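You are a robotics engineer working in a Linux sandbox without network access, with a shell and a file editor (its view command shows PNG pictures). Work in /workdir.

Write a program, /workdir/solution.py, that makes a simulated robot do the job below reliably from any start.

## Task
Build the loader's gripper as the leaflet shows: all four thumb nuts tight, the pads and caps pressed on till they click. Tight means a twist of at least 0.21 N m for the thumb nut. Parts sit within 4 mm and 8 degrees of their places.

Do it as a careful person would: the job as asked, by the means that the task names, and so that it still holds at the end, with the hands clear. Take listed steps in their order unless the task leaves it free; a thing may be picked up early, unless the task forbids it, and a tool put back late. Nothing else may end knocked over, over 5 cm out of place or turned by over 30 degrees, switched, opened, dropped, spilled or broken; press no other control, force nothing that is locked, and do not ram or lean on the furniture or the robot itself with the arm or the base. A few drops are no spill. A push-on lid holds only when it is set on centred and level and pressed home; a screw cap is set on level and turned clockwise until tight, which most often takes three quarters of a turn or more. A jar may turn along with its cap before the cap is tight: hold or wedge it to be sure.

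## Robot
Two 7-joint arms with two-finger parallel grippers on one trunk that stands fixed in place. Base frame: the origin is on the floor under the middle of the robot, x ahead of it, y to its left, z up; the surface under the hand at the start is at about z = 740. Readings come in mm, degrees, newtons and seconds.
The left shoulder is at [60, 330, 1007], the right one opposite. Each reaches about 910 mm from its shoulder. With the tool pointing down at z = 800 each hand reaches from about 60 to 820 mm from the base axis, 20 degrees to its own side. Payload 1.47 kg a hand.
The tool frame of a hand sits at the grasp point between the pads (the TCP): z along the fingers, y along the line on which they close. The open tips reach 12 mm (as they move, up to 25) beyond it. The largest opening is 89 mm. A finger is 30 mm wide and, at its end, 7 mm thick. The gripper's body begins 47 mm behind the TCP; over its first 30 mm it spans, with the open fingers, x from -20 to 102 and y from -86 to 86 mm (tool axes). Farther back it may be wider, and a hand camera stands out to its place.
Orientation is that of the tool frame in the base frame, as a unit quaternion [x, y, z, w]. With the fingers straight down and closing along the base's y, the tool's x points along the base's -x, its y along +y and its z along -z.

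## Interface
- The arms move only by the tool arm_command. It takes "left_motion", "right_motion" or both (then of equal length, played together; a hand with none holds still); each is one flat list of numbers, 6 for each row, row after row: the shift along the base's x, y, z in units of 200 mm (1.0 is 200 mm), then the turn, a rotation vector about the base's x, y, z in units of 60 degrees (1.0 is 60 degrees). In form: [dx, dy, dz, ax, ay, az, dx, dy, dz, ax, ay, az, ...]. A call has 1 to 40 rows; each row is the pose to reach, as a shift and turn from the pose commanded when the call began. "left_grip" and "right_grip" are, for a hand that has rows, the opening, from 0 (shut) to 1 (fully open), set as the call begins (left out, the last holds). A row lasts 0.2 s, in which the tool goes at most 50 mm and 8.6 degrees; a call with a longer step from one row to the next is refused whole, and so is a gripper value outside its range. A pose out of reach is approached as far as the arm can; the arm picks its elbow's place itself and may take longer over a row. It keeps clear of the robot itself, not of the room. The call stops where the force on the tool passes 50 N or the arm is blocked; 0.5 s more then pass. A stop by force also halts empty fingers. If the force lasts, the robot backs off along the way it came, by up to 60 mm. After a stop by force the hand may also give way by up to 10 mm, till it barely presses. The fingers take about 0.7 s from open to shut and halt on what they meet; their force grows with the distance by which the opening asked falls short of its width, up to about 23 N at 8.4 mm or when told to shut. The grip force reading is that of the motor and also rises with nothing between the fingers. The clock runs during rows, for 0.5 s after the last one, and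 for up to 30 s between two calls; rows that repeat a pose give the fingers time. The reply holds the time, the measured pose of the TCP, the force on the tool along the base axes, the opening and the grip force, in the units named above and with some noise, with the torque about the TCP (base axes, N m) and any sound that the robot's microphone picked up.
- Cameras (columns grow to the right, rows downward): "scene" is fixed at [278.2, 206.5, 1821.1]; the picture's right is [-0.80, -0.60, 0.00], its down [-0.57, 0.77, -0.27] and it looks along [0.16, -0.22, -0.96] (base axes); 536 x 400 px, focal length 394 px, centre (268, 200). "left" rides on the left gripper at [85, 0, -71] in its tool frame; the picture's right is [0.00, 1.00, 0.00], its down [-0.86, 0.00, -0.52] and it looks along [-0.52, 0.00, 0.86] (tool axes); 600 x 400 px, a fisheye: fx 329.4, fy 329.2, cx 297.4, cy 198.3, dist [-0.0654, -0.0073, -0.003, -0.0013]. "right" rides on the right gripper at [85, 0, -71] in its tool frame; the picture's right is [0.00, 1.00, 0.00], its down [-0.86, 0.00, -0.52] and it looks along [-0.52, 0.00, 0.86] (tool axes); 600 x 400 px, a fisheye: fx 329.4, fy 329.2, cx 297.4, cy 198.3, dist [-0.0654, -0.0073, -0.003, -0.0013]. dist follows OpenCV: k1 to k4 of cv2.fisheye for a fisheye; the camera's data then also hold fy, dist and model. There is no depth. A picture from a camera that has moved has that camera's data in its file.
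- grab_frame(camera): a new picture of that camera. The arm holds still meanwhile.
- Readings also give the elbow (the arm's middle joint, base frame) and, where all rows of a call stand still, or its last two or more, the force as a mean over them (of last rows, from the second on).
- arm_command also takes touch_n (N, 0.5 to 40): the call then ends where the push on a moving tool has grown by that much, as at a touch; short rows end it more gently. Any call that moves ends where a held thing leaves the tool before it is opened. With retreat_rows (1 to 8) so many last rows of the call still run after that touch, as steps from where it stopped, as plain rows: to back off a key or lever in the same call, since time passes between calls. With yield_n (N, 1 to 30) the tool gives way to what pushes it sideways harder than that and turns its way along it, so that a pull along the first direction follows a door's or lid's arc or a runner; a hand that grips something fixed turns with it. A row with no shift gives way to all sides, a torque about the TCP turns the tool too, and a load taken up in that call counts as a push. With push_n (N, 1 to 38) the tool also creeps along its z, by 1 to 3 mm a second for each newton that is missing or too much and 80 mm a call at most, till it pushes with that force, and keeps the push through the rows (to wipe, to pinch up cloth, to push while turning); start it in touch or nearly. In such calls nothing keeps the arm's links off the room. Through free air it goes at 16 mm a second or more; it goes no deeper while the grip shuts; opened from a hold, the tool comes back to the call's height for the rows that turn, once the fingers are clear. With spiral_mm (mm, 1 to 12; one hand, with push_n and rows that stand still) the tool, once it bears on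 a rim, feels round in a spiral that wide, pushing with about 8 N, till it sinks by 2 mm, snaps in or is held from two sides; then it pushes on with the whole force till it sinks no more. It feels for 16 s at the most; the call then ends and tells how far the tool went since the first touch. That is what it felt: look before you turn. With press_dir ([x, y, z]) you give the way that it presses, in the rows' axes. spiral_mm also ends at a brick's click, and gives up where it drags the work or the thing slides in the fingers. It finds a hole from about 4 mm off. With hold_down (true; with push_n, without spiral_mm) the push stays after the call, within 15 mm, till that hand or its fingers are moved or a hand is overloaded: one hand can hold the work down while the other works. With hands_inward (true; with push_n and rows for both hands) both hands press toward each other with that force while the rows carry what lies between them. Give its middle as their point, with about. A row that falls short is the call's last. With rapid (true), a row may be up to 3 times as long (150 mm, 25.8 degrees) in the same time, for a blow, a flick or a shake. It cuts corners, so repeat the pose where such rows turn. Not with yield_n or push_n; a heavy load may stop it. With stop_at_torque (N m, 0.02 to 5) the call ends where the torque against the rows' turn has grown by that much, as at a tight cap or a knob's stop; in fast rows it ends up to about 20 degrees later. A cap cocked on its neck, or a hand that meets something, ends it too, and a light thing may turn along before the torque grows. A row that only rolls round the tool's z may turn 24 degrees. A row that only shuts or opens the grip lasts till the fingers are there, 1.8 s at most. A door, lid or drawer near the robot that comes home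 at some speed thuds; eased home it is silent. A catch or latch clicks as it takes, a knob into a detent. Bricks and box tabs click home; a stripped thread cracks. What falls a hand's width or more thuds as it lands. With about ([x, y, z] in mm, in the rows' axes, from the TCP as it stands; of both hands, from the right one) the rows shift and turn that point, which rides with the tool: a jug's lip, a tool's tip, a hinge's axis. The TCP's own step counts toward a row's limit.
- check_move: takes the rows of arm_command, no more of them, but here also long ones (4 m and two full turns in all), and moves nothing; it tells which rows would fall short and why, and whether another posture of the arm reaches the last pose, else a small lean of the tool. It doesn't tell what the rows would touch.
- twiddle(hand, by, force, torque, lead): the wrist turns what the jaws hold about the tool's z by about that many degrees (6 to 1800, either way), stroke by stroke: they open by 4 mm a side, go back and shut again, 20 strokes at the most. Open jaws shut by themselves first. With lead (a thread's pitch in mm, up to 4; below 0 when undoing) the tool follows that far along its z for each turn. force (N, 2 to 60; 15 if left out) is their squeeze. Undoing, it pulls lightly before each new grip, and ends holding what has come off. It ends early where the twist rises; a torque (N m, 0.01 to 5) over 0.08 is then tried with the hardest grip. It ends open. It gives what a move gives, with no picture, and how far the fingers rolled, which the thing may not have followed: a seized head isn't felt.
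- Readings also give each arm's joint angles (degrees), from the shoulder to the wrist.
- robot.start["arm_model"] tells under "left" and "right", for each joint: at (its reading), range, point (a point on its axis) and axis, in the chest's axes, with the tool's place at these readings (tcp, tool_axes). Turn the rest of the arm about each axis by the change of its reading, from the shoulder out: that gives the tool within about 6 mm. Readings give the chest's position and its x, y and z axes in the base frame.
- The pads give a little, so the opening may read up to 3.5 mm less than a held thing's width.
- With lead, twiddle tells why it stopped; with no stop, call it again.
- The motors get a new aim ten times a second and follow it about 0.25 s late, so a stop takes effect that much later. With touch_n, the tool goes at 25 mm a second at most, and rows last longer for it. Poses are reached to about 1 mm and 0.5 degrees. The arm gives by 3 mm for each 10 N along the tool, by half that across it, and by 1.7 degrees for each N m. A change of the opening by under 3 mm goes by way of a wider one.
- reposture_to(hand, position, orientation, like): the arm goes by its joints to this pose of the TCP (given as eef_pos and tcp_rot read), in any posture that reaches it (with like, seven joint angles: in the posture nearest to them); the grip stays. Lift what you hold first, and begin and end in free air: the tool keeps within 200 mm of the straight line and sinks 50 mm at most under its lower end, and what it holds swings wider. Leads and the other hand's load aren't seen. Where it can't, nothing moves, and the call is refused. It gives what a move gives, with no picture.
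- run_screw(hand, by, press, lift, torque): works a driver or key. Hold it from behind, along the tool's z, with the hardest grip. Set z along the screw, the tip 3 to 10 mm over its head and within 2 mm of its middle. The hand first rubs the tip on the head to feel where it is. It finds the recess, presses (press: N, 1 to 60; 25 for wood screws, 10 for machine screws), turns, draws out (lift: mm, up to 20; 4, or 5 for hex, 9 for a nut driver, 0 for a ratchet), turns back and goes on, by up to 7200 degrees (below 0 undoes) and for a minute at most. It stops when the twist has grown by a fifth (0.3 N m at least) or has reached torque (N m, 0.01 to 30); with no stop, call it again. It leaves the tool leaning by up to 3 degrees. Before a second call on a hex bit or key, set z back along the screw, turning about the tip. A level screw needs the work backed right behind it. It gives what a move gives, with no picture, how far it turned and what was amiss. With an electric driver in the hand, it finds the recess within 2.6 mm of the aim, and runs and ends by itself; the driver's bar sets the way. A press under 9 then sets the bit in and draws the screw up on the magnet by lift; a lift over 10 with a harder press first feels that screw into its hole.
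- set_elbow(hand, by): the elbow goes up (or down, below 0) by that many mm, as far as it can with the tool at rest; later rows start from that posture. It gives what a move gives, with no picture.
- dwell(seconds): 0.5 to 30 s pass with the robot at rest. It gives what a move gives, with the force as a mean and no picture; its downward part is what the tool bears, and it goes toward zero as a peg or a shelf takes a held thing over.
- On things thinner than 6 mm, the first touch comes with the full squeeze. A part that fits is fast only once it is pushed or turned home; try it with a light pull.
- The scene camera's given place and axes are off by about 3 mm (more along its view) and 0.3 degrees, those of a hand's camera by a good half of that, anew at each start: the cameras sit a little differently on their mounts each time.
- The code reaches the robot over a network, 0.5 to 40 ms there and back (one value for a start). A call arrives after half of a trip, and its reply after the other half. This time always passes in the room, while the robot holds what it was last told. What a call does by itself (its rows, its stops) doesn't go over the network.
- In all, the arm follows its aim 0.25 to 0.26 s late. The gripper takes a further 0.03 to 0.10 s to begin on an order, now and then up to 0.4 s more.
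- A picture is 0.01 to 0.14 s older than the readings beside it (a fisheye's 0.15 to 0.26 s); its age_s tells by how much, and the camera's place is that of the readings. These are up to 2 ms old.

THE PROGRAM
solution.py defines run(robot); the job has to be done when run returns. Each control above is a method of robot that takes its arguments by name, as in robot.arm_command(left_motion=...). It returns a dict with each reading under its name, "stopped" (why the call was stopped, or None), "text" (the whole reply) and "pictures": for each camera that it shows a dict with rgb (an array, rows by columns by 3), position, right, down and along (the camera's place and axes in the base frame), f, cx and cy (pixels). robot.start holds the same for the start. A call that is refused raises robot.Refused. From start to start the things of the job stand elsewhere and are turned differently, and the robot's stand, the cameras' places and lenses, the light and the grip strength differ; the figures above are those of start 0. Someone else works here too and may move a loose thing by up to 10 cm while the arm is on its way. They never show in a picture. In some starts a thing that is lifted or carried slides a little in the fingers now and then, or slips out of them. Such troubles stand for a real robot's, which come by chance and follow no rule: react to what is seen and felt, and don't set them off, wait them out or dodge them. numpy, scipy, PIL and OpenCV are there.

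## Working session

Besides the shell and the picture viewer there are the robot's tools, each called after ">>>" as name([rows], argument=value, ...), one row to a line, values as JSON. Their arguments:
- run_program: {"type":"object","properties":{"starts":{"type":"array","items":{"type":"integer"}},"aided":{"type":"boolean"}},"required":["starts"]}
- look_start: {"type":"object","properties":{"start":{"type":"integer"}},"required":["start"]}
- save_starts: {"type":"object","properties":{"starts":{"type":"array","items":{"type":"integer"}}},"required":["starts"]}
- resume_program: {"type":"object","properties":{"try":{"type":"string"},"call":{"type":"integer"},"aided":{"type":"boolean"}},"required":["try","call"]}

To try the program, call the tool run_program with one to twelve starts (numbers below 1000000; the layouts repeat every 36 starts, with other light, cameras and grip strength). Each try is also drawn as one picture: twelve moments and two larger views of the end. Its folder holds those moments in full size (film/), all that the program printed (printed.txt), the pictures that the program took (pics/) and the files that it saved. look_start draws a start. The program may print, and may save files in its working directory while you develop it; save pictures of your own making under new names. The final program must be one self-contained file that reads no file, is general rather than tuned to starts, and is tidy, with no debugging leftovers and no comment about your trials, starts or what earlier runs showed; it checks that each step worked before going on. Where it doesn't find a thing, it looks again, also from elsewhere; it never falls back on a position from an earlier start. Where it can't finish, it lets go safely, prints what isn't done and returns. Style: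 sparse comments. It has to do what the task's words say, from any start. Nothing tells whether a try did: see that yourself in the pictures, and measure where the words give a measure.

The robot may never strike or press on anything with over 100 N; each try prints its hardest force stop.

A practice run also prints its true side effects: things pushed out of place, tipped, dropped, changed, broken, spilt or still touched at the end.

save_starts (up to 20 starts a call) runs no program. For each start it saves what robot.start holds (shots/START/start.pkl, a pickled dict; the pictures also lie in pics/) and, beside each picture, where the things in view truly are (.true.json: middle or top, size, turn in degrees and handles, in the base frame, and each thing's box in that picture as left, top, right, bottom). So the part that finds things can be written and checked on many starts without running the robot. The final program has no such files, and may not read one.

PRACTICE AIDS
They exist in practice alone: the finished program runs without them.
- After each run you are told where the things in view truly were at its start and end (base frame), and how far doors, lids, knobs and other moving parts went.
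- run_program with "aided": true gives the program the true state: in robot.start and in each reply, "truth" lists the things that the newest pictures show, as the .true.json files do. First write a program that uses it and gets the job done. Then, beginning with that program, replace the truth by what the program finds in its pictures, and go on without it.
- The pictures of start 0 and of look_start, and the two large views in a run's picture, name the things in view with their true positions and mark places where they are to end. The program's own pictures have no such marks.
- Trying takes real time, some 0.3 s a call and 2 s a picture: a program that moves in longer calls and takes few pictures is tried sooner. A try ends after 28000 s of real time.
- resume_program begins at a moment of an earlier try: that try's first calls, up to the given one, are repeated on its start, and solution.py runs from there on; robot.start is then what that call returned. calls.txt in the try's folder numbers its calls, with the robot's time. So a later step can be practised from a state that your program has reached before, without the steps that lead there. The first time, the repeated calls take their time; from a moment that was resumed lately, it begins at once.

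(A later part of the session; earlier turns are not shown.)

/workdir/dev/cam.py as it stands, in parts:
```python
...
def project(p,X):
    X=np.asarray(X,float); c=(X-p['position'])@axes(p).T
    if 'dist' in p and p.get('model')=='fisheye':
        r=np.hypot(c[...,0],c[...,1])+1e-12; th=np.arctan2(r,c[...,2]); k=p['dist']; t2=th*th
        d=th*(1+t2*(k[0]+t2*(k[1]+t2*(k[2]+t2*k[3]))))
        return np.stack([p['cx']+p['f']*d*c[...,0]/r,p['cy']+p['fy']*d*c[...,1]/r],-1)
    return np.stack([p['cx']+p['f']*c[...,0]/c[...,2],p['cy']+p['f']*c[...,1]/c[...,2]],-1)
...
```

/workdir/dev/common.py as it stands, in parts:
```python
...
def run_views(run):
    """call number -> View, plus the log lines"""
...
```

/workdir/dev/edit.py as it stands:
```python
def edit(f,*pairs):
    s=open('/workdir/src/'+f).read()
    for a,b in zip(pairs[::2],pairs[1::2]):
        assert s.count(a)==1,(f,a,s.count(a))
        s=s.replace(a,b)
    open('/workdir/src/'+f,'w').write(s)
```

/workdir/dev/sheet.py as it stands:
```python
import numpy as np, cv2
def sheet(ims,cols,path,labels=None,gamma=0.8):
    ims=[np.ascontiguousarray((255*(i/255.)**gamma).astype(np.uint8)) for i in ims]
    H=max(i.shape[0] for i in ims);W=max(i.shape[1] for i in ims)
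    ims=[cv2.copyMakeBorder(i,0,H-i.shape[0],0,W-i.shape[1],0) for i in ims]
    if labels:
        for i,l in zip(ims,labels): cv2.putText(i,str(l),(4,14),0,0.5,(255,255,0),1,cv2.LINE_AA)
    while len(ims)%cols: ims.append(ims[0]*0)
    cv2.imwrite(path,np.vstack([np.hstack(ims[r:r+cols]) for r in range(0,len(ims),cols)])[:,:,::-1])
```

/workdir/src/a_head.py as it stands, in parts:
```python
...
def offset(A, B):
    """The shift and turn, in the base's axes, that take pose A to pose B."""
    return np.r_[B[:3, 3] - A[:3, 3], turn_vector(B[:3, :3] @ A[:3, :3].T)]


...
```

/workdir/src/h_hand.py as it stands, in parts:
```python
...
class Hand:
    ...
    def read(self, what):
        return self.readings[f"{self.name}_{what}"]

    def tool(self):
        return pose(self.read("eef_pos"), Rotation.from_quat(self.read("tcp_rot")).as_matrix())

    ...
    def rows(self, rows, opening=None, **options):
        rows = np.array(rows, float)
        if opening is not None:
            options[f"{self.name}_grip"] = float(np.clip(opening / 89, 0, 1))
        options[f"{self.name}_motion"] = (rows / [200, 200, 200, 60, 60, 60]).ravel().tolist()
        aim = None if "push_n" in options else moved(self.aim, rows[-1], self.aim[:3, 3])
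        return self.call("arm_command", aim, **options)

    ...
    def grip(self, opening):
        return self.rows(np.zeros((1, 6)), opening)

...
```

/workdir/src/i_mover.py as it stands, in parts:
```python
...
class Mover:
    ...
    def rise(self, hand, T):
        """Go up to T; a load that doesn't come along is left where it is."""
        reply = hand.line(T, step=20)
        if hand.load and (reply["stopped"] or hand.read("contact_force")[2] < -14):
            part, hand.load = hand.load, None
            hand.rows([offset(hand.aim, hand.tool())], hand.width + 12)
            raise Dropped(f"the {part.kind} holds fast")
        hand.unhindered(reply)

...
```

```bash
cd /workdir; grep -v "look \|^lever\|^new\|^gone" runs/030_start9018/log.txt | cut -c1-290 | sed "s/'stops so far': [0-9]*//" | head -130; cat /tmp/mc_plain.txt | cut -c1-200
```

```text
== 492 thumb nut real 1045.77 cpu 1.1
choose thumb nut [772.12, -253.5, 740.0] right True 1.61 44 tilt 0.0
  #493 t=1159.0 r arm_ {'right_grip': 0.49, 'right_motion': ([0.0, 0.0, 0.0, 0.0, 0.0, 0.0], 1)} -> [635.8, -58.8, 905.0] F [-0.3, -0.6, -0.7] M [0.02, 0.0, 0.0] w 44.2 j3/7 [-0.6, 161.6]  {}
  #494 t=1160.9 r repo {} -> [772.3, -253.3, 846.2] F [0.6, 0.8, 1.1] M [0.0, 0.01, 0.0] w 44.2 j3/7 [2.7, 111.9]  {}
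pre thumb nut [772.45, -253.5, 740.0] [0.33, 0.0, 0.0] 0.0
over thumb nut [32, -43]
  #496 t=1162.5 r arm_ {'right_motion': ([0.4, 0.0, -16.0, -0.1, 0.5, 0.0], 1)} -> [771.4, -254.1, 829.8] F [0.4, 0.5, -0.3] M [0.03, -0.02, 0.0] w 44.2 j3/7 [2.5, 111.9]  {}
  #497 t=1164.9 r arm_ {'touch_n': 4, 'right_motion': ([0.0, 0.0, -42.0, 0.0, -0.0, -0.0], 9)} -> [772.3, -253.1, 787.9] F [-0.3, -0.2, 0.6] M [0.0, -0.01, 0.0] w 44.2 j3/7 [2.3, 112.0]  {}
  #498 t=1166.3 r arm_ {'right_grip': 0.0, 'right_motion': ([0.0, 0.0, 0.0, 0.0, 0.0, 0.0], 1)} -> [772.3, -253.3, 788.1] F [0.9, -0.3, -0.4] M [-0.02, 0.0, 0.03] w 28.0 j3/7 [2.3, 112.0]  {}
hold [-0.49, 0.16, 47.76] [0.0, 0.0, 48.07] [-0.11, -0.1, -0.08] 0.77
  #500 t=1168.0 r arm_ {'right_motion': ([0.0, 0.0, 21.7, 0.0, 0.0, 0.0], 2)} -> [772.3, -253.6, 809.6] F [0.9, 0.2, -0.4] M [-0.03, -0.02, 0.01] w 28.0 j3/7 [2.2, 111.9]  {}
  #501 t=1170.7 r arm_ {'right_motion': ([-62.9, 227.4, 85.0, 0.0, -2.7, 44.9], 10)} -> [709.5, -27.8, 895.0] F [-0.8, -0.3, 0.1] M [0.0, 0.01, 0.03] w 28.0 j3/7 [8.2, 87.3]  {}
  #502 t=1173.5 r arm_ {'touch_n': 8, 'right_motion': ([0.8, 0.4, -22.2, -0.6, 1.4, -0.0], 14)} -> [710.5, -25.8, 877.9] F [7.3, 3.7, -1.2] M [0.03, 0.0, -0.01] w 28.0 j3/7 [7.8, 87.3] stopped in row 11 (right hand): TOUCH; the commanded pose now lies on the row's line, as far along as the
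SEAT thumb nut 8.16
  #503 t=1199.5 r twid {'by': 300, 'lead': 1.25, 'torque': 0.3} -> [710.8, -25.5, 876.8] F [-0.2, 0.3, 0.5] M [0.02, 0.0, 0.0] w 41.5 j3/7 [9.6, 27.8]  {, 'fingers rolled': 300.0, 'strokes': 3}
  #504 t=1200.8 r arm_ {'right_motion': ([-0.0, -0.7, 40.0, 0.8, -1.8, -0.0], 3)} -> [710.4, -26.3, 917.5] F [-0.5, 0.0, 0.0] M [0.02, 0.03, 0.01] w 41.5 j3/7 [9.7, 27.9]  {}
  #505 t=1203.5 r repo {} -> [710.3, -24.9, 913.1] F [0.2, -0.2, -0.4] M [0.02, 0.02, -0.04] w 41.5 j3/7 [0.2, -75.0]  {}
  #506 t=1205.7 r arm_ {'touch_n': 4, 'right_motion': ([0.1, 0.0, -40.0, -0.4, 0.9, -0.0], 8)} -> [710.3, -24.4, 873.6] F [0.3, 0.3, 0.1] M [-0.01, -0.01, 0.04] w 41.5 j3/7 [0.5, -74.9]  {}
  #507 t=1266.8 r twid {'by': 1000, 'lead': 1.25, 'torque': 0.3} -> [711.1, -25.5, 870.1] F [-0.1, -0.5, -0.6] M [-0.02, -0.01, 0.01] w 41.5 j3/7 [0.4, 26.5]  {, 'fingers rolled': 1000.0, 'strokes': 7}
  #508 t=1267.9 r arm_ {'right_motion': ([-0.0, -0.7, 40.0, 0.2, -0.5, -0.0], 3)} -> [710.7, -25.2, 909.9] F [-0.6, -0.1, 0.8] M [0.0, 0.02, 0.02] w 41.5 j3/7 [0.4, 26.5]  {}
TROUBLE test
hunt thumb nut []
  #509 t=1269.1 r arm_ {'right_grip': 1.0, 'right_motion': ([0.0, 0.0, 0.0, 0.0, 0.0, 0.0], 1)} -> [710.9, -25.7, 910.2] F [-0.2, 0.2, 0.0] M [0.02, 0.01, 0.0] w 89.0 j3/7 [0.4, 26.4]  {}
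  #510 t=1272.6 r repo {} -> [636.4, -58.5, 905.3] F [-0.3, 0.6, 0.1] M [0.01, 0.01, -0.01] w 89.0 j3/7 [-1.5, 161.4]  {}
  #512 t=1275.7 r repo {} -> [714.1, -59.2, 905.6] F [-0.2, -1.1, 0.2] M [0.01, 0.02, -0.01] w 89.0 j3/7 [1.0, 73.0]  {}
  #514 t=1278.7 r repo {} -> [714.1, 18.4, 905.3] F [-0.1, 0.6, -0.6] M [0.02, 0.01, -0.01] w 89.0 j3/7 [1.8, -18.2]  {}
  #516 t=1281.8 r repo {} -> [636.1, 19.0, 904.8] F [-0.4, 0.5, -0.6] M [-0.04, -0.02, 0.0] w 89.0 j3/7 [-0.1, -109.3]  {}
suspect [699.76, -22.15, 822.0]
  #518 t=1286.1 r repo {} -> [699.7, -22.4, 916.1] F [0.4, -0.7, 0.8] M [0.0, 0.01, 0.05] w 89.0 j3/7 [-2.3, -120.3]  {}
  #520 t=1289.8 r repo {} -> [699.9, -22.1, 916.6] F [-0.2, 0.6, -0.5] M [-0.02, -0.03, -0.02] w 89.0 j3/7 [-4.4, -1.0]  {}
  #522 t=1293.5 r repo {} -> [699.6, -22.5, 916.4] F [-0.7, -0.5, -0.1] M [0.03, 0.0, 0.01] w 89.0 j3/7 [-5.8, 118.7]  {}
likely thumb nut 0.73
pose thumb nut [710.59, -25.33, 842.73] 0.42 0.79 657 [(0, 223), (0, 222), (0, 221), (0, 215), (0, 213), (13, 37), (169, -224), (161, -248)]
choose thumb nut [710.89, -25.01, 825.03] right True 8.71 44 tilt 0.0
  #524 t=1303.8 r arm_ {'right_grip': 0.49, 'right_motion': ([0.0, 0.0, 0.0, 0.0, 0.0, 0.0], 1)} -> [699.5, -22.5, 916.2] F [1.1, -0.2, 0.4] M [0.03, 0.02, 0.0] w 44.0 j3/7 [-5.8, 118.6]  {}
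  #525 t=1308.5 r repo {} -> [711.7, -25.3, 931.9] F [0.2, 0.7, 0.5] M [0.01, 0.03, -0.02] w 44.0 j3/7 [1.2, -79.6]  {}
pre thumb nut [710.43, -24.92, 825.03] [-0.47, 0.09, 0.0] -90.05
over thumb nut [30, -43]
  #527 t=1310.2 r arm_ {'right_motion': ([-0.5, 0.1, -16.0, -0.6, 1.4, 0.0], 1)} -> [711.0, -25.1, 914.5] F [-0.3, -0.7, -0.9] M [0.02, 0.0, -0.01] w 44.0 j3/7 [1.1, -79.5]  {}
  #528 t=1312.6 r arm_ {'touch_n': 4, 'right_motion': ([0.0, 0.0, -42.0, -0.8, 1.8, -0.0], 9)} -> [711.6, -25.3, 873.5] F [-1.0, 0.0, -0.7] M [0.02, 0.0, 0.0] w 44.0 j3/7 [1.1, -79.5]  {}
  #529 t=1313.7 r arm_ {'right_grip': 0.0, 'right_motion': ([0.0, 0.0, 0.0, 0.0, 0.0, 0.0], 1)} -> [710.8, -25.3, 873.4] F [-1.8, -0.6, 2.1] M [0.01, 0.04, 0.0] w 27.5 j3/7 [1.1, -79.5]  {}
hold [-0.12, -0.2, 48.27] [0.0, 0.0, 48.07] [0.93, -0.08, -0.05] 0.68
  #531 t=1315.4 r arm_ {'touch_n': 8, 'right_motion': ([-0.5, -0.4, -0.0, 0.1, -0.4, -0.0], 1)} -> [710.6, -25.4, 873.3] F [7.9, 4.5, 0.5] M [0.05, 0.21, -0.02] w 27.5 j3/7 [0.3, -79.8] stopped in row 1 (right hand): TOUCH; the commanded pose now lies on the row's line, as far along as the
SEAT thumb nut 3.04
  #532 t=1333.5 r twid {'by': 300, 'lead': 1.25, 'torque': 0.3} -> [710.6, -24.5, 872.4] F [-0.2, 0.5, 0.4] M [0.03, -0.05, -0.02] w 41.6 j3/7 [-8.6, 37.9]  {, 'fingers rolled': 300.0, 'strokes': 3}
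  #533 t=1334.7 r arm_ {'right_motion': ([-0.2, -0.9, 40.0, 0.6, -1.4, -0.0], 3)} -> [709.8, -26.4, 911.8] F [0.4, -0.4, -1.0] M [0.01, -0.02, 0.01] w 41.6 j3/7 [-8.6, 37.9]  {}
  #534 t=1337.7 r repo {} -> [710.1, -25.6, 914.1] F [-0.5, 0.2, 1.0] M [0.0, 0.01, -0.05] w 41.6 j3/7 [-0.2, -75.3]  {}
  #535 t=1339.8 r arm_ {'touch_n': 4, 'right_motion': ([0.1, 0.0, -40.0, -0.4, 0.9, -0.0], 8)} -> [710.1, -25.5, 872.9] F [-0.3, -0.2, -0.4] M [0.02, -0.01, -0.04] w 41.6 j3/7 [-0.1, -75.1]  {}
  #536 t=1376.7 r twid {'by': 1000, 'lead': 1.25, 'torque': 0.3} -> [710.2, -25.8, 871.4] F [0.4, -0.4, 0.8] M [-0.01, 0.02, 0.03] w 41.6 j3/7 [-11.6, 81.2] the twist at the wrist rose to the torque asked for {, 'fingers rolled': 551.0, 'strokes': 5}
  #537 t=1377.9 r arm_ {'right_motion': ([-1.6, -0.9, 40.0, 0.2, -0.5, 0.0], 3)} -> [708.9, -26.0, 911.2] F [-0.8, 0.5, 0.5] M [-0.03, 0.02, 0.0] w 41.6 j3/7 [-11.7, 82.2]  {}
  #538 t=1379.1 r arm_ {'right_grip': 1.0, 'right_motion': ([0.0, 0.0, 0.0, 0.0, 0.0, 0.0], 1)} -> [708.6, -26.5, 911.6] F [-0.7, -0.2, -0.1] M [-0.01, 0.0, 0.0] w 88.6 j3/7 [-11.7, 82.0]  {}
  #539 t=1381.5 r repo {} -> [636.0, -58.7, 905.2] F [-0.2, -0.1, 0.0] M [0.0, 0.0, -0.01] w 88.6 j3/7 [-0.4, 161.6]  {}
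  #541 t=1384.6 r repo {} -> [714.0, -58.7, 904.6] F [-0.1, -0.1, -0.6] M [-0.01, 0.03, -0.04] w 88.6 j3/7 [0.5, 72.8]  {}
  #543 t=1387.8 r repo {} -> [713.9, 18.9, 904.6] F [-0.6, 0.0, -0.1] M [0.0, 0.05, 0.0] w 88.6 j3/7 [1.8, -18.1]  {}
  #545 t=1390.9 r repo {} -> [635.4, 18.3, 903.6] F [0.3, -0.6, 0.2] M [-0.04, 0.04, -0.02] w 88.6 j3/7 [-0.2, -109.1]  {}
seated thumb nut [-0.18, -0.43, 0.13] [0.43, 35.82] 0.0 0.83 388
DONE
  #547 t=1394.2 r arm_ {'right_grip': 0.49, 'right_motion': ([0.0, 0.0, 0.0, 0.0, 0.0, 0.0], 1)} -> [635.9, 18.3, 904.9] F [0.4, 0.0, -0.2] M [-0.02, 0.02, -0.02] w 44.3 j3/7 [-0.2, -109.1]  {}
  #548 t=1395.5 r repo {} -> [710.8, -24.8, 928.3] F [0.1, 0.5, -1.0] M [-0.01, 0.01, -0.01] w 44.3 j3/7 [-1.3, -80.1]  {}
pre thumb nut [710.6, -25.27, 822.0] [-0.3, -0.26, 0.0] -90.05
over thumb nut [35, -35]
  #550 t=1397.1 r arm_ {'right_motion': ([-0.2, -0.2, -16.0, -0.6, 1.4, -0.0], 1)} -> [710.3, -26.2, 912.4] F [0.6, -0.2, -1.0] M [0.01, -0.02, -0.03] w 44.3 j3/7 [-1.3, -80.2]  {}
  #551 t=1399.4 r arm_ {'touch_n': 4, 'right_motion': ([0.0, 0.0, -42.0, -0.8, 1.8, 0.0], 9)} -> [710.3, -25.3, 870.6] F [0.2, -0.2, 0.8] M [0.0, 0.02, -0.02] w 44.3 j3/7 [-1.0, -80.2]  {}
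  #552 t=1400.4 r arm_ {'right_grip': 0.0, 'right_motion': ([0.0, 0.0, 0.0, 0.0, 0.0, 0.0], 1)} -> [710.9, -25.3, 867.9] F [-4.1, -1.4, 0.0] M [0.03, -0.12, 0.01] w 27.7 j3/7 [-1.1, -80.0]  {}
hold [0.24, -0.02, 45.47] [0.0, 0.0, 48.07] [0.81, 0.04, -0.09] 0.72
clearing [514.82, -104.84, 740.0] 0.0 tool 0.81
  #554 t=1402.3 r arm_ {'right_motion': ([0.0, 0.0, 21.6, 0.6, -1.4, 0.0], 2)} -> [710.7, -25.5, 868.0] F [15.7, 7.0, -16.6] M [-0.11, 0.07, 0.0] w 27.7 j3/7 [-0.9, -80.1]  {}
  #555 t=1404.3 r arm_ {'right_grip': 0.45, 'right_motion': ([0.0, 0.0, 0.0, 0.2, -0.2, 0.0], 1)} -> [710.4, -25.2, 891.3] F [0.8, 0.0, 1.0] M [-0.01, 0.01, 0.01] w 39.5 j3/7 [-0.7, -80.1]  {}
TROUBLE the thumb nut holds fast
  #556 t=1405.3 r arm_ {'right_motion': ([0.0, 0.0, 50.0, 1.1, -2.3, 0.0], 2)} -> [709.6, -25.4, 942.4] F [0.1, 0.2, -0.6] M [0.01, -0.01, 0.01] w 39.5 j3/7 [-0.5, -80.0]  {}
hunt thumb nut []
  #557 t=1406.6 r arm_ {'right_grip': 1.0, 'right_motion': ([0.0, 0.0, 0.0, 0.0, 0.0, 0.0], 1)} -> [709.5, -25.5, 941.8] F [0.6, -0.4, -0.8] M [-0.01, -0.03, -0.03] w 88.7 j3/7 [-0.5, -80.0]  {}
  #558 t=1408.0 r repo {} -> [636.2, 18.8, 905.8] F [0.8, 0.3, 0.3] M [-0.04, 0.05, 0.02] w 88.7 j3/7 [-0.5, -109.0]  {}
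  #560 t=1411.1 r repo {} -> [713.7, 19.0, 905.4] F [-0.4, 0.6, 0.2] M [-0.03, 0.02, -0.03] w 88.7 j3/7 [0.1, -18.6]  {}
  #562 t=1414.2 r repo {} -> [713.8, -58.8, 904.9] F [-0.4, 0.2, -0.5] M [0.02, 0.03, -0.01] w 88.7 j3/7 [-1.4, 72.5]  {}
  #564 t=1417.3 r repo {} -> [635.7, -59.1, 904.5] F [0.6, -0.3, -0.3] M [-0.04, 0.01, 0.01] w 88.7 j3/7 [-2.0, 161.4]  {}
suspect [813.03, 40.04, 740.0]
  #566 t=1424.3 r repo {} -> [299.6, -329.7, 1059.8] F [0.1, -1.6, 0.0] M [0.0, 0.03, 0.02] w 88.7 j3/7 [0.2, 0.1]  {}
  #567 t=1427.4 l repo {} -> [812.0, 39.8, 845.7] F [0.1, -0.5, 0.1] M [0.0, 0.03, -0.08] w 89.0 j3/7 [-3.9, 118.7]  {}
  #569 t=1431.8 l repo {} -> [813.1, 40.4, 834.0] F [-0.4, 0.1, 0.6] M [0.02, -0.04, 0.02] w 89.0 j3/7 [4.6, 1.7]  {}
  #571 t=1435.5 l repo {} -> [813.0, 40.5, 839.8] F [-0.1, 0.5, 0.4] M [0.01, 0.0, -0.03] w 89.0 j3/7 [6.2, -118.1]  {}
suspect [697.96, -10.08, 822.0]
  #573 t=1438.5 l repo {} -> [698.3, -10.4, 916.2] F [-0.6, 0.2, 0.5] M [-0.01, 0.01, -0.02] w 89.0 j3/7 [1.7, -119.5]  {}
  #575 t=1442.2 l repo {} -> [697.7, -9.6, 915.9] F [0.6, -0.5, 0.0] M [-0.01, 0.04, 0.01] w 89.0 j3/7 [-0.9, -0.4]  {}
  #577 t=1445.8 l repo {} -> [697.8, -10.3, 916.0] F [-0.3, 0.1, -0.1] M [0.01, 0.0, 0.0] w 89.0 j3/7 [-5.1, 118.4]  {}
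likely thumb nut 0.47
pose thumb nut [710.89, -25.43, 839.85] 0.47 0.69 649 [(0, 153), (0, 150), (0, 145), (0, 143), (11, 39), (15, -14), (166, -190), (170, -208)]
choose thumb nut [710.89, -25.01, 822.15] right True 8.68 44 tilt 0.0
  #579 t=1455.4 r arm_ {'right_grip': 0.49, 'right_motion': ([0.0, 0.0, 0.0, 0.0, 0.0, 0.0], 1)} -> [299.8, -329.6, 1059.9] F [-0.2, -0.3, -0.1] M [-0.05, -0.03, 0.03] w 44.5 j3/7 [0.2, 0.1]  {}
  #580 t=1458.5 l repo {} -> [299.6, 330.1, 1059.7] F [0.2, -0.9, 0.0] M [0.0, -0.01, 0.0] w 89.0 j3/7 [0.0, 0.2]  {}
  #581 t=1461.3 r repo {} -> [710.2, -24.7, 927.9] F [0.2, 0.5, -0.4] M [0.0, -0.03, 0.01] w 44.5 j3/7 [2.3, -79.4]  {}
pre thumb nut [710.57, -25.14, 822.15] [-0.33, -0.13, 0.0] -90.05
over thumb nut [33, -36]
  #583 t=1463.0 r arm_ {'right_motion': ([-0.3, -0.1, -16.0, -0.6, 1.4, -0.0], 1)} -> [710.1, -25.6, 911.6] F [-0.2, -0.6, 1.0] M [0.0, -0.01, -0.01] w 44.5 j3/7 [2.3, -79.4]  {}
  #584 t=1465.3 r arm_ {'touch_n': 4, 'right_motion': ([0.0, 0.0, -42.0, -0.8, 1.8, -0.0], 9)} -> [710.7, -25.0, 871.2] F [1.1, 0.7, 0.3] M [-0.01, 0.01, 0.0] w 44.5 j3/7 [2.4, -79.3]  {}
  #585 t=1466.4 r arm_ {'right_grip': 0.0, 'right_motion': ([0.0, 0.0, 0.0, 0.0, 0.0, 0.0], 1)} -> [711.0, -25.6, 869.1] F [-1.5, -0.9, 0.2] M [0.03, 0.04, -0.04] w 27.6 j3/7 [2.4, -79.4]  {}
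hold [0.04, -0.13, 46.7] [0.0, 0.0, 48.07] [0.96, -0.25, -0.03] 0.72
SEAT thumb nut 0.4
  #587 t=1478.0 r twid {'by': 300, 'lead': 1.25, 'torque': 0.3} -> [710.7, -25.6, 869.0] F [-0.3, -1.0, 0.2] M [0.0, 0.0, 0.01] w 41.2 j3/7 [2.5, -78.5] the twist at the wrist rose to the torque asked for {, 'fingers rolled': 0.0, 'strokes': 2}
  #588 t=1479.3 r arm_ {'right_motion': ([-0.5, -0.1, 40.0, 1.1, -2.3, 0.0], 3)} -> [709.9, -26.0, 909.7] F [0.1, 0.0, -0.2] M [-0.01, 0.01, -0.01] w 41.2 j3/7 [2.7, -78.3]  {}
  #589 t=1480.4 r arm_ {'right_grip': 1.0, 'right_motion': ([0.0, 0.0, 0.0, 0.0, 0.0, 0.0], 1)} -> [709.8, -25.8, 909.8] F [-1.3, 0.6, -0.2] M [0.0, 0.0, 0.04] w 88.6 j3/7 [2.7, -78.3]  {}
  #590 t=1481.9 r repo {} -> [635.8, 18.2, 905.6] F [0.6, -0.1, 0.1] M [-0.02, 0.0, -0.01] w 88.6 j3/7 [-0.8, -109.5]  {}
  #592 t=1485.0 r repo {} -> [713.5, 18.7, 904.5] F [-0.9, -0.8, 0.0] M [0.02, 0.01, -0.01] w 88.6 j3/7 [-1.3, -18.9]  {}
  #594 t=1488.1 r repo {} -> [713.9, -58.9, 905.1] F [0.5, 0.2, -0.6] M [-0.01, -0.02, 0.02] w 88.6 j3/7 [-0.6, 72.6]  {}
  #596 t=1491.1 r repo {} -> [636.1, -59.1, 905.1] F [-0.3, 0.3, -0.4] M [0.01, 0.02, 0.0] w 88.6 j3/7 [-2.2, 161.2]  {}
seated thumb nut [-0.13, -0.32, 0.13] [0.32, 35.87] 0.0 0.83 389
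DONE2
0 23s []
1 24s []
2 32s ['toggle link:r8deg [759. -69.]->[466. -65.]', 'thumb nut:r22deg [ 824. -255.]->[ 706. -305.]', 'port cap:l15deg [774.  51.]->[436. -25.]']
3 28s ['thumb nut:r8deg [ 298. -294.]->[ 334. -255.]']
4 23s []
5 31s ['thumb nut:r0deg [ 683. -491.]->[495. -35.]', 'spacer sleeve:r30deg [ 853. -418.]->[ 706. -355.]', 'cover plate cost 9', 'cover plate:r5deg [ 802. -264.]->[ 436. -275.]']
6 31s ['thumb nut:r0deg [ 667. -448.]->[465.  65.]', 'thumb nut:r0deg [ 567. -275.]->[465.  65.]', 'cover plate:r15deg [ 816. -404.]->[ 705. -375.]', 'thumb nut:r22deg [ 836. -209.]->[ 675. -255.]', '
7 19s []
8 35s ['thumb nut:r0deg [ 525. -414.]->[615. -46.]', 'finger lever:l8deg [249. 284.]->[285. 375.]', 'thumb nut:r8deg [ 275. -229.]->[ 285. -206.]', 'thumb nut:r15deg [ 466. -425.]->[ 375. -366.]']
9 34s ['air cylinder:l8deg [785. 192.]->[714. 466.]', 'thumb nut:r0deg [ 642. -410.]->[495.  65.]', 'thumb nut:r0deg [ 560. -348.]->[495.  65.]', 'toggle link:l8deg [748.  53.]->[465.  25.]', 'spacer 
10 29s ['spacer sleeve:r0deg [ 426. -523.]->[ 414. -465.]', 'thumb nut:r0deg [ 540. -529.]->[ 534. -465.]']
11 38s ['toggle link:r0deg [ 497. -220.]->[ 414. -185.]', 'spacer sleeve:r15deg [ 805. -334.]->[ 714. -386.]', 'jaw pad:r8deg [707.   3.]->[415. -25.]', 'jaw pad:r0deg [ 396. -528.]->[ 384. -465.]']
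12 27s ['toggle link:r0deg [ 440. -225.]->[364. -75.]', 'thumb nut:r0deg [ 767. -310.]->[ 664. -355.]']
13 29s ['jaw pad:r8deg [ 292. -300.]->[ 335. -275.]']
14 40s ['thumb nut:r0deg [ 710. -388.]->[515. 134.]', 'thumb nut:r0deg [ 684. -334.]->[515. 134.]', 'flanged bush:l15deg [796. 210.]->[724. 335.]', 'spacer sleeve:r8deg [ 780. -218.]->[ 696. -345.]', 
15 26s []
16 25s ['air cylinder cost 12']
17 24s []
18 42s ['thumb nut:r0deg [ 748. -474.]->[ 545. -105.]', 'thumb nut:r0deg [ 583. -272.]->[ 545. -105.]', 'flanged bush:l0deg [766. 221.]->[545. -25.]', 'flanged bush cost 11', 'flanged bush:l30deg [828
19 40s ['thumb nut:r0deg [ 475. -445.]->[ 435. -135.]', 'toggle link cost 13', 'shove cover plate r 55mm [ 885. -289.]->[ 845. -270.] 20/35deg', 'cover plate:r30deg [ 845. -270.]->[ 615. -335.]', 'jaw
20 34s ['spacer sleeve:r15deg [ 428. -582.]->[ 425. -515.]', 'jaw pad:r15deg [618. -84.]->[365. -75.]']
21 25s []
22 27s ['port cap:r15deg [617. -78.]->[665. -75.]']
23 19s []
24 24s ['toggle link:r8deg [ 280. -235.]->[335. -65.]', 'spacer sleeve:r8deg [ 304. -366.]->[ 336. -345.]']
25 19s ['thumb nut:r8deg [ 792. -356.]->[ 715. -355.]']
26 21s ['thumb nut:r0deg [ 668. -400.]->[495.  64.]', 'flanged bush:l8deg [781. 266.]->[735. 304.]', 'toggle link:l22deg [778.  68.]->[465. 104.]', 'thumb nut:r15deg [750. -56.]->[ 705. -256.]']
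27 20s ['finger lever:r5deg [ 621. -115.]->[ 686. -545.]']
28 21s ['thumb nut:r0deg [ 560. -514.]->[515.  94.]', 'thumb nut:r0deg [ 608. -284.]->[545.  94.]', 'flanged bush:l0deg [528. 411.]->[515.  94.]', 'jaw pad:r8deg [ 783. -376.]->[ 725. -345.]']
29 16s []
30 18s ['thumb nut:r0deg [ 672. -506.]->[465. -75.]', 'toggle link:r15deg [748. -43.]->[465. -75.]']
31 17s []
32 25s ['slide rail:r30deg [764.  17.]->[ 434. -355.]', 'thumb nut:r0deg [ 630. -560.]->[435.   5.]', 'port cap:l22deg [802.  95.]->[705. 205.]', 'jaw pad:r45deg [ 882. -420.]->[ 704. -355.]']
33 20s ['toggle link:l22deg [757.  24.]->[465.  25.]', 'thumb nut:r22deg [790. -80.]->[ 706. -255.]']
34 19s ['spacer sleeve:r15deg [ 436. -533.]->[ 425. -465.]']
35 22s ['spacer sleeve:r15deg [ 817. -314.]->[ 715. -235.]', 'thumb nut:r15deg [ 788. -199.]->[ 715. -235.]']
```

```bash
cd /workdir/dev; python3 - <<'E'
from edit import edit
edit('i_mover.py',
'''hand.read("contact_force")[2] < -14):''','''np.linalg.norm(hand.read("contact_force")) > 12):''',
'''            hand.rows([offset(hand.aim, hand.tool())], hand.width + 12)
''','''            hand.grip(hand.width + 12)
''')
E
cd ..; grep -c FAIL /tmp/mc_plain.txt; grep -n "INJECT\|TROUBLE\|^suspect\|^pose\|^likely\|^hunt\|^==" runs/029_start5001/log.txt | tail -48 | cut -c1-230; cat src/g_stray.py
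```

```text
0
42:== 18 slide rail real 82.52 cpu 12.71
72:== 42 air cylinder real 134.38 cpu 14.82
101:== 65 thumb nut real 184.4 cpu 17.2
132:== 89 thumb nut real 383.4 cpu 20.15
163:== 113 flanged bush real 575.51 cpu 22.86
192:== 135 flanged bush real 637.68 cpu 25.52
221:== 157 finger lever real 690.31 cpu 27.96
253:== 180 finger lever real 745.13 cpu 30.97
283:== 202 toggle link real 798.67 cpu 33.98
316:== 226 toggle link real 850.88 cpu 36.47
369:== 264 spacer sleeve real 932.97 cpu 40.74
401:== 288 spacer sleeve real 997.43 cpu 43.32
431:== 310 cover plate real 1049.36 cpu 45.87
461:== 332 thumb nut real 1102.24 cpu 48.22
494:== 356 thumb nut real 1280.51 cpu 51.14
530:INJECT thumb nut [616.91, -13.05, 836.4]
533:TROUBLE the thumb nut slipped out
535:hunt thumb nut []
547:suspect [618.07, -15.13, 776.54]
555:likely thumb nut 0.32
556:pose thumb nut [629.27, -12.13, 789.1] 59.11 0.28 498 [(59, -83), (58, -102), (58, -104), (60, -106), (56, -116), (63, -118), (121, -146), (116, -156)]
557:hunt thumb nut [array([606.59511834,   2.09145664, 891.61017559])]
562:hunt thumb nut [array([685.55028358, -95.03220405, 740.        ])]
565:hunt thumb nut [array([685.37986601, 144.96773545, 740.        ])]
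569:hunt thumb nut [array([ 475.57163872, -125.18131186,  740.        ])]
573:hunt thumb nut [array([475.35861675, 174.8186125 , 740.        ])]
577:hunt thumb nut [array([ 625.69941409, -305.0747555 ,  740.        ])]
581:hunt thumb nut [array([625.23076575, 354.92507811, 740.        ])]
585:hunt thumb nut [array([ 745.7135853 , -324.98954167,  740.        ])]
589:hunt thumb nut [array([ 505.734948  , -355.15995168,  740.        ])]
592:hunt thumb nut [array([745.21653404, 375.01028186, 740.        ])]
596:hunt thumb nut [array([505.19529234, 404.83985672, 740.        ])]
599:TROUBLE no thumb nut is to be found
600:hunt thumb nut []
612:suspect [618.66, -15.07, 776.44]
620:likely thumb nut 0.34
621:pose thumb nut [623.62, -15.13, 783.25] 72.04 0.24 517 [(72, -110), (105, -124), (70, -125), (74, -129), (67, -130), (74, -133), (72, -135), (105, -135)]
622:hunt thumb nut [array([606.59511834,   2.09145664, 891.61017559])]
627:hunt thumb nut [array([685.55028358, -95.03220405, 740.        ])]
630:hunt thumb nut [array([685.37986601, 144.96773545, 740.        ])]
634:hunt thumb nut [array([ 475.57163872, -125.18131186,  740.        ])]
638:hunt thumb nut [array([475.35861675, 174.8186125 , 740.        ])]
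642:hunt thumb nut [array([ 625.69941409, -305.0747555 ,  740.        ])]
646:hunt thumb nut [array([625.23076575, 354.92507811, 740.        ])]
650:hunt thumb nut [array([ 745.7135853 , -324.98954167,  740.        ])]
654:hunt thumb nut [array([ 505.734948  , -355.15995168,  740.        ])]
657:hunt thumb nut [array([745.21653404, 375.01028186, 740.        ])]
661:hunt thumb nut [array([505.19529234, 404.83985672, 740.        ])]


# ---------------------------------------------------------------- finding a part that has fallen

GREY = ("slide rail", "air cylinder", "finger lever", "thumb nut")
YELLOW = ("flanged bush", "spacer sleeve")


def balanced(view, bare):
    colours = log_colours(view) - view.table
    bare = bare & (np.abs(colours[..., :2]).max(2) < 0.06)
    return colours - np.median(colours[bare], axis=0) if bare.mean() > 0.02 else colours


class Clue:
    """What a picture tells of a stray part: for each pixel from 1 (it shows there) to -1 (it does not)."""

    def __init__(self, view, bench, kind):
        self.view, things = view, bench.things()
        self.points, which = view.trace(things + view.covers)
        self.depth = np.linalg.norm(self.points - view.eye, axis=2)
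        family = next((f for f in (GREY, YELLOW) if kind in f), (kind,))
        similar = [SHAPES[k] for k in family] + [LEAFLET] + [FIXTURE] * (kind in GREY)
        alike = np.isin(which, [i for i, (solids, _) in enumerate(things) if any(solids is s for s in similar)])
        table = (which < 0) & bench.on_table(self.points, 6)
        alike = grown(alike | ((which < 0) & ~table), 3)
        colours = balanced(view, table)
        own = colour_masks(colours)[kind]
        self.sign = np.where(own, np.float32(~alike), -1.0).astype(np.float32)
        for old in bench.pictures:
            if kind in GREY and old.name == view.name and np.linalg.norm(old.eye - view.eye) < 8:
                before, window = old.sample(balanced(old, table), old.project(self.points))[..., 2], np.ones((3, 3))
                lighter, darker = colours[..., 2] - cv2.dilate(before, window), cv2.erode(before, window) - colours[..., 2]
                change, open_ = darker if kind == "thumb nut" else lighter, own & alike & (which >= 0)
                strong = max(0.15, 0.55 * cv2.medianBlur(change * open_, 5).max()) if kind == "thumb nut" else 0.15
                self.sign[open_] = np.select([change > strong, np.maximum(lighter, darker) > 0.1], [1, 0.1], -0.25)[open_]
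        pixels = np.dstack(np.meshgrid(np.arange(which.shape[1]), np.arange(which.shape[0])))
        self.sign[grown(which >= len(things), 5) | ~view.inside(pixels)] = 0

    def at(self, X):
        """The sign for each point in space, and whether the picture can show that point."""
        uv = self.view.project(X)
        shown = self.view.inside(uv)
        u, v = np.rint(uv * shown[:, None]).astype(int).T
        shown &= np.linalg.norm(X - self.view.eye, axis=1) < self.depth[v, u] + 1
        return self.sign[v, u] * shown, shown

    def spots(self, area):
        """Places behind the patches that could be the part, with their size against that area."""
        patches = cv2.morphologyEx(np.uint8(self.sign > 0.5), cv2.MORPH_OPEN, np.ones((3, 3), np.uint8))
        count, labels = cv2.connectedComponents(cv2.dilate(patches, np.ones((5, 5), np.uint8)))
        for label in range(1, count):
            patch = (labels == label) & (patches > 0)
            size = np.sum((self.depth[patch] / self.view.focal[0]) ** 2) / area
            if size > 0.15:
                yield np.median(self.points[patch], axis=0), size


def suspects(clues, kind):
    """Places where these pictures suggest a stray part of this kind, the likeliest first."""
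    solids = SHAPES[kind]
    a, b, c = np.sort(np.ptp(solids[0].corners, axis=0))
    spots = [(p, min(size, 1)) for clue in clues for p, size in clue.spots(0.5 * (a + b) * c)]
    places, near = [], 25 + 0.25 * c
    while spots:
        weight, p = max(((sum(w for q, w in spots if apart(p, q) < near), p) for p, _ in spots), key=lambda s: s[0])
        group = [(q, w) for q, w in spots if apart(p, q) < near]
        spots = [(q, w) for q, w in spots if apart(p, q) >= near]
        p = np.average([q for q, _ in group], axis=0, weights=[w for _, w in group])
        watching = sum(clue.at((p + 12 * UP)[None])[1][0] for clue in clues)
        places.append((weight / (watching + 1), p))
    return [p for weight, p in sorted(places, key=lambda s: -s[0]) if weight > 0.12]


def likely_poses(clues, bench, kind, spot):
    """Poses in which the part fills the space where the pictures agree on it."""
    solids, random = SHAPES[kind], np.random.default_rng(0)
    centre, size = middle(solids), np.ptp(corners_of(solids), axis=0)
    half, step = 45 + 0.6 * size.max(), 1.2 + size.max() / 120
    low, high = np.r_[spot[:2] - half, TABLE - 3], np.r_[spot[:2] + half, spot[2] + 45 + 0.3 * size.max()]
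    grid = np.stack(np.meshgrid(*(np.arange(a, b, step) for a, b in zip(low, high)), indexing="ij"), -1)
    X = grid.reshape(-1, 3)
    signs = np.array([clue.at(X)[0] for clue in clues])
    yes, no = np.maximum(signs, 0).sum(0), np.maximum(-signs, 0).sum(0)
    field = (yes - 2 * no) / (yes + 2 * no + 1)
    field[X[:, 2] < TABLE - 1] = -1
    live = np.flatnonzero(field > -0.3)
    field[live[distances(X[live], bench.things(), 1) < -1]] = -1
    seeds = X[field > 0.5 * max(field.max(), 0.2)]
    if len(seeds) < 20:
        return []
    field = gaussian_filter(field.reshape(grid.shape[:3]), 0.7)
    cloud = centre + random.uniform(-0.5, 0.5, (20000, 3)) * (size + 12)
    depth = distances(cloud, [(solids, np.eye(4))], 10)
    inner, outer = cloud[(depth < -0.5) & (depth > -4)][:160] - centre, cloud[(depth > 2) & (depth < 6)][:160] - centre

    def scores(R, p):
        def values(points):
            cells = np.rint((points @ R.transpose(0, 2, 1) + (p - low)[:, None]) / step).astype(int)
            return field[tuple(np.clip(cells, 0, np.array(field.shape) - 1).transpose(2, 0, 1))]
        return values(inner).mean(1) - 0.5 * np.maximum(values(outer), 0).mean(1)

    R, p = Rotation.random(30000, random).as_matrix(), random.choice(seeds, 30000)
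    score = scores(R, p)
    for keep, shift, spin in ((1000, 4, 10), (500, 2, 5), (300, 1, 2)):
        best = np.argsort(-score)[:keep]
        R, p, score = R[best], p[best], score[best]
        for _ in range(20):
            turns = random.normal(0, spin, (keep, 3)) * np.minimum(1, 60 / np.roll([size, np.roll(size, 1)], 1, 1).max(0))
            R2, p2 = R @ Rotation.from_rotvec(turns, degrees=True).as_matrix(), p + random.normal(0, shift, (keep, 3))
            new = scores(R2, p2)
            better = new > score
            R[better], p[better], score[better] = R2[better], p2[better], new[better]
    note('likely', kind, float(score.max()))  #DEV
    return distinct(kind, [pose(p[i], R[i]) @ pose(-centre) for i in np.argsort(-score) if score[i] > 0.1], 40)


def distinct(kind, poses, most):
    kept = []
    for T in poses:
        if len(kept) < most and not any(same_place(kind, T, M, 2) for M in kept):
            kept.append(T)
    return kept


def same_place(kind, A, B, within):
    """Whether the part takes up the same space in both poses."""
    solids = SHAPES[kind]
    return distances(apply(A, corners_of(solids)), [(solids, B)]).max() < within


def pose_of(clues, bench, kind, spot):
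    """The pose of a stray part of this kind near the spot, or None."""
    solids, kit, things = SHAPES[kind], KIT[kind], bench.things()
    views = sorted((clue.view for clue in clues if clue.at((spot + 12 * UP)[None])[1][0]), key=lambda v: np.linalg.norm(v.eye - spot))[:7]
    long = np.eye(3)[np.ptp(solids[0].corners, axis=0).argmax()]
    ways = [long * angle for angle in range(0, 360, 45)] if kit.period else [(0, 0, 0), (180, 0, 0)]

    def ranked(starts, others, reaches):
        return sorted((fit(views, solids, T, (5, 5, 5, 15, 15, 15), others, reaches) for T in starts), key=merit, reverse=True)

    hits = ranked(likely_poses(clues, bench, kind, spot), (), (12, 7, 3))
    for _ in range(2):
        starts = [flipped(solids, T, way) for T in distinct(kind, [hit.T for hit in hits], 2 if kit.period else 6) for way in ways]
        hits = ranked(starts + [flipped(solids, T, (0, 0, 180)) for T in starts if kit.period == 360], things, (9, 5, 3, 2, 1.5))
    note('pose', kind, apply(hits[0].T, middle(solids)), tilt_of(hits[0].T), hits[0].support, hits[0].count, [(round(tilt_of(h.T)), round(merit(h))) for h in hits[:8]]) if hits else 0  #DEV
    if not hits or hits[0].support < 0.52 or hits[0].count < 60:
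        return None
    return flipped(solids, hits[0].T) if kit.reversible and hits[0].T[2, 2] < 0 else hits[0].T
```

```bash
cd /workdir; sed -n 520,556p runs/029_start5001/log.txt | cut -c1-200; ls runs/029_start5001/pics | sed -n '/^37\|^38/p' | head -40; cat dev/common.py | head -60
```

```text
  #375 look right [706.19, -255.31, 845.45]
pre thumb nut [706.81, -254.77, 740.0] [1.15, 0.25, 0.0] -29.88
over thumb nut [28, -41]
  #376 t=1109.6 r arm_ {'right_motion': ([1.2, 0.3, -16.0, -0.0, 0.0, 0.0], 1)} -> [706.9, -255.2, 830.0] F [-0.5, -0.6, 0.2] M [-0.02, -0.02, 0.0] w 43.5 j3/7 [0.1, 96.3]  
  #377 t=1111.9 r arm_ {'touch_n': 4, 'right_motion': ([0.0, 0.0, -42.0, 0.0, -0.0, -0.0], 9)} -> [706.8, -254.9, 788.1] F [0.4, -0.4, 0.8] M [-0.03, -0.03, 0.0] w 43.5 j3/7 [-0.1, 96.2]  
  #378 t=1113.0 r arm_ {'right_grip': 0.0, 'right_motion': ([0.0, 0.0, 0.0, 0.0, 0.0, 0.0], 1)} -> [706.8, -254.9, 788.1] F [0.6, 0.0, 1.0] M [0.0, -0.02, 0.02] w 27.8 j3/7 [-0.1, 96.2]  
  #379 look right [707.2, -254.92, 787.63]
hold [0.05, 0.25, 47.63] [0.0, 0.0, 48.07] [-0.08, 0.22, 0.14] 0.83
  #380 t=1114.7 r arm_ {'right_motion': ([0.0, 0.0, 21.6, 0.0, 0.0, 0.0], 2)} -> [706.8, -254.9, 809.4] F [-0.9, -0.6, -0.1] M [0.0, -0.03, 0.0] w 27.8 j3/7 [-0.2, 96.1]  
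  #381 t=1117.6 r arm_ {'right_motion': ([-89.7, 241.6, 74.4, 0.2, -0.1, 12.7], 11)} -> [616.6, -12.7, 883.9] F [0.1, 0.3, -0.5] M [-0.02, 0.0, 0.01] w 27.8 j3/7 [4.0, 108.5]  
INJECT thumb nut [616.91, -13.05, 836.4]
  #382 t=1118.5 r arm_ {'right_grip': 0.42, 'right_motion': ([-10.5, 15.2, 7.6, 0.0, 0.0, 0.0], 2)} -> [606.0, 2.6, 892.2] F [0.6, 0.2, 0.4] M [0.01, 0.04, -0.02] w 36.9 j3/7 [4.4, 110.0]  
  #383 t=1119.6 r arm_ {'right_grip': 0.0, 'right_motion': ([0.0, 0.0, 0.0, 0.0, 0.0, 0.0], 1)} -> [605.9, 2.5, 891.2] F [0.4, -0.4, -0.1] M [0.0, 0.05, 0.0] w 0.0 j3/7 [4.3, 110.0]  
TROUBLE the thumb nut slipped out
  #384 t=1120.5 r arm_ {'right_motion': ([0.0, 0.0, 50.0, 0.0, 0.0, 0.0], 2)} -> [605.9, 1.7, 941.0] F [-0.6, 0.3, -0.8] M [-0.01, 0.01, -0.04] w 0.0 j3/7 [4.2, 109.7]  
hunt thumb nut []
  #385 t=1122.3 r arm_ {'right_grip': 1.0, 'right_motion': ([0.0, 0.0, 0.0, 0.0, 0.0, 0.0], 1)} -> [606.1, 1.6, 942.0] F [-0.5, 0.9, 0.5] M [-0.02, 0.01, 0.0] w 88.7 j3/7 [4.2, 109.7]  
  #386 t=1123.9 r repo {} -> [602.5, -19.4, 905.6] F [-0.9, -0.4, -0.3] M [-0.01, 0.01, 0.01] w 88.7 j3/7 [-2.1, 147.3]  
  #387 look right [602.54, -19.6, 904.99]
  #388 t=1126.5 r repo {} -> [664.6, -9.0, 904.7] F [-0.8, -0.3, -1.0] M [0.01, -0.02, 0.02] w 88.7 j3/7 [0.1, 79.4]  
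  #389 look right [665.25, -8.8, 904.31]
  #390 t=1129.6 r repo {} -> [664.3, 68.3, 904.9] F [0.3, -0.2, -0.5] M [-0.02, 0.0, 0.01] w 88.7 j3/7 [1.8, -12.5]  
  #391 look right [664.91, 68.75, 904.47]
  #392 t=1132.6 r repo {} -> [586.2, 68.9, 905.2] F [0.3, -0.4, 0.1] M [0.01, 0.02, 0.01] w 88.7 j3/7 [1.0, -103.8]  
  #393 look right [586.92, 68.88, 904.76]
lever [-0.81, 36.99] -5.38 0.87
lever [-0.67, -35.04] 5.02 0.75
suspect [618.07, -15.13, 776.54]
  #394 t=1137.4 r repo {} -> [617.8, -14.2, 895.0] F [0.1, -0.3, -0.5] M [-0.02, 0.01, 0.02] w 88.7 j3/7 [-0.6, -120.1]  
  #395 look right [618.09, -14.24, 894.91]
  #396 t=1141.0 r repo {} -> [617.7, -14.5, 870.2] F [-0.4, -1.3, -0.2] M [0.01, -0.02, 0.01] w 88.7 j3/7 [-0.7, -0.3]  
  #397 look right [618.2, -13.96, 870.23]
  #398 t=1143.1 r arm_ {'right_motion': ([0.0, 0.0, 20.0, 0.0, 0.0, 0.0], 1)} -> [618.1, -15.8, 890.7] F [0.1, 0.1, -0.6] M [-0.03, 0.0, -0.03] w 88.7 j3/7 [-0.6, -0.5]  
  #399 t=1146.2 r repo {} -> [617.6, -15.6, 894.8] F [-0.3, -1.1, -0.7] M [0.0, 0.03, -0.01] w 88.7 j3/7 [-0.6, 119.6]  
  #400 look right [618.09, -15.3, 894.54]
likely thumb nut 0.32
pose thumb nut [629.27, -12.13, 789.1] 59.11 0.28 498 [(59, -83), (58, -102), (58, -104), (60, -106), (56, -116), (63, -118), (121, -146), (116, -156)]
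371_right.json
371_right.png
374_right.json
374_right.png
378_right.json
378_right.png
import pickle,sys,json,glob,os
for _f in sorted(glob.glob('/workdir/src/[a-z]_*.py')): exec(compile(open(_f).read(),_f,'exec'))
from sheet import sheet
def load(s): return pickle.load(open(f'/workdir/shots/{s}/start.pkl','rb'))
def loadpic(path):
    p=json.load(open(path[:-4]+'.json')); p['rgb']=cv2.imread(path)[:,:,::-1].copy(); return p
def truthpose(t):
    c=t['centre']; n=t['name']; T=flat(c[0],c[1],TABLE,t['yaw'])
    if n=='slide rail': T=T@flat(0,0,0,90)
    if n=='air cylinder': T=T@flat(-21,0)
    if n=='finger lever': T=T@flat(-59.5,0)
    return T
def truths(s,cam=None):
    seen={}
    for f in glob.glob(f'/workdir/shots/{s}/pics/*{cam or ""}.true.json'):
        for t in json.load(open(f))['things']:
            if cam is None or 'box' in t: seen[(t['name'],tuple(t['centre']))]=t
    return list(seen.values())
def draw(v,things,s=2,box=None,col=(0,255,0)):
    im=cv2.resize(v.rgb,None,fx=s,fy=s,interpolation=cv2.INTER_CUBIC); A=[]
    for solids,T in things:
        P,t=v.edges(solids,T); uv=v.project(apply(T,P)); A.append(uv)
        for p in (uv+0.5)*s-0.5: cv2.circle(im,(int(p[0]*16),int(p[1]*16)),10,col,-1,cv2.LINE_AA,4)
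    if box:
        uv=np.vstack(A); a=np.maximum(((uv.min(0)-box)*s).astype(int),0); b=((uv.max(0)+box)*s).astype(int); im=im[a[1]:b[1],a[0]:b[0]]
    return im

QUIET=[True]
def note(*a):
    if not QUIET[0]: print(*[np.round(x,2).tolist() if isinstance(x,np.ndarray) else (round(x,2) if isinstance(x,float) else x) for x in a])
def show(*a): pass
def checkpoint(*a): pass
def log_call(*a): pass
def log_view(*a): pass
def views_of(d):
    out=[]
    for c in ('left','right','scene'):
        v=View(d['pictures'][c],np.zeros(6)); v.name=c; v.table=table_colour(v)
        if c!='scene': v.covers=[(hand_solids(88.5),v.given@inverse(CAMERA))]
        out.append(v)
    return out
import re,ast
def run_views(run):
    """call number -> View, plus the log lines"""
    d=sorted(glob.glob(f'/workdir/runs/{run}*'))[0]; lines=open(d+'/log.txt').read().split('\n')
    pics=[f for f in sorted(glob.glob(d+'/pics/*.png'),key=lambda f:int(os.path.basename(f).split('_')[0])) if not os.path.basename(f).startswith('000')]
    fix={}; out={}; w={'l':88.5,'r':88.5}; k=0
    for l in lines:
        if l.startswith('calibrated'):
            x=np.array(ast.literal_eval(l[l.index('['):l.index(']')+1])); fix={'left':x[3:9],'right':x[9:15]}
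    for l in lines:
        m=re.match(r'\s+#(\d+) t=\S+ (\w) .* w ([\d.]+) ',l)
        if m: w[m[2]]=float(m[3])
        m=re.match(r'\s+#(\d+) look (\w+)',l)
        if m:
            out[int(m[1])]=(pics[k],m[2],w[m[2][0]]); k+=1
    class Lazy(dict):
        def __missing__(s,n):
            f,name,op=out[n]; v=View(loadpic(f),fix.get(name,np.zeros(6))); v.name=name; v.n=n; v.tool=v.given@inverse(CAMERA); v.covers=[(hand_solids(op),v.tool)]
            v.table=table_colour(View(loadpic(d+f'/pics/000_{name}.png'),np.zeros(6))); s[n]=v; return v
```

```bash
cd /workdir/dev; python3 - <<'E'
from common import *
r=run_views('029_start5001'); V=r[0] if isinstance(r,tuple) else r
ims=[]
for n in (387,389,393,395,397,400):
    v=V[n]; uv=v.project(np.array([[620,-14,785.]]))[0].astype(int)
    im=cv2.copyMakeBorder((255*(v.rgb/255.)**.6).astype(np.uint8),100,100,100,100,cv2.BORDER_CONSTANT)[uv[1]+20:uv[1]+180,uv[0]+10:uv[0]+190]
    ims.append(cv2.resize(im,None,fx=2.6,fy=2.6,interpolation=cv2.INTER_CUBIC))
cv2.imwrite('/workdir/v/n5001.png',np.vstack([np.hstack(ims[:3]),np.hstack(ims[3:])])[:,:,::-1])
E
```

```text
(no output)
```

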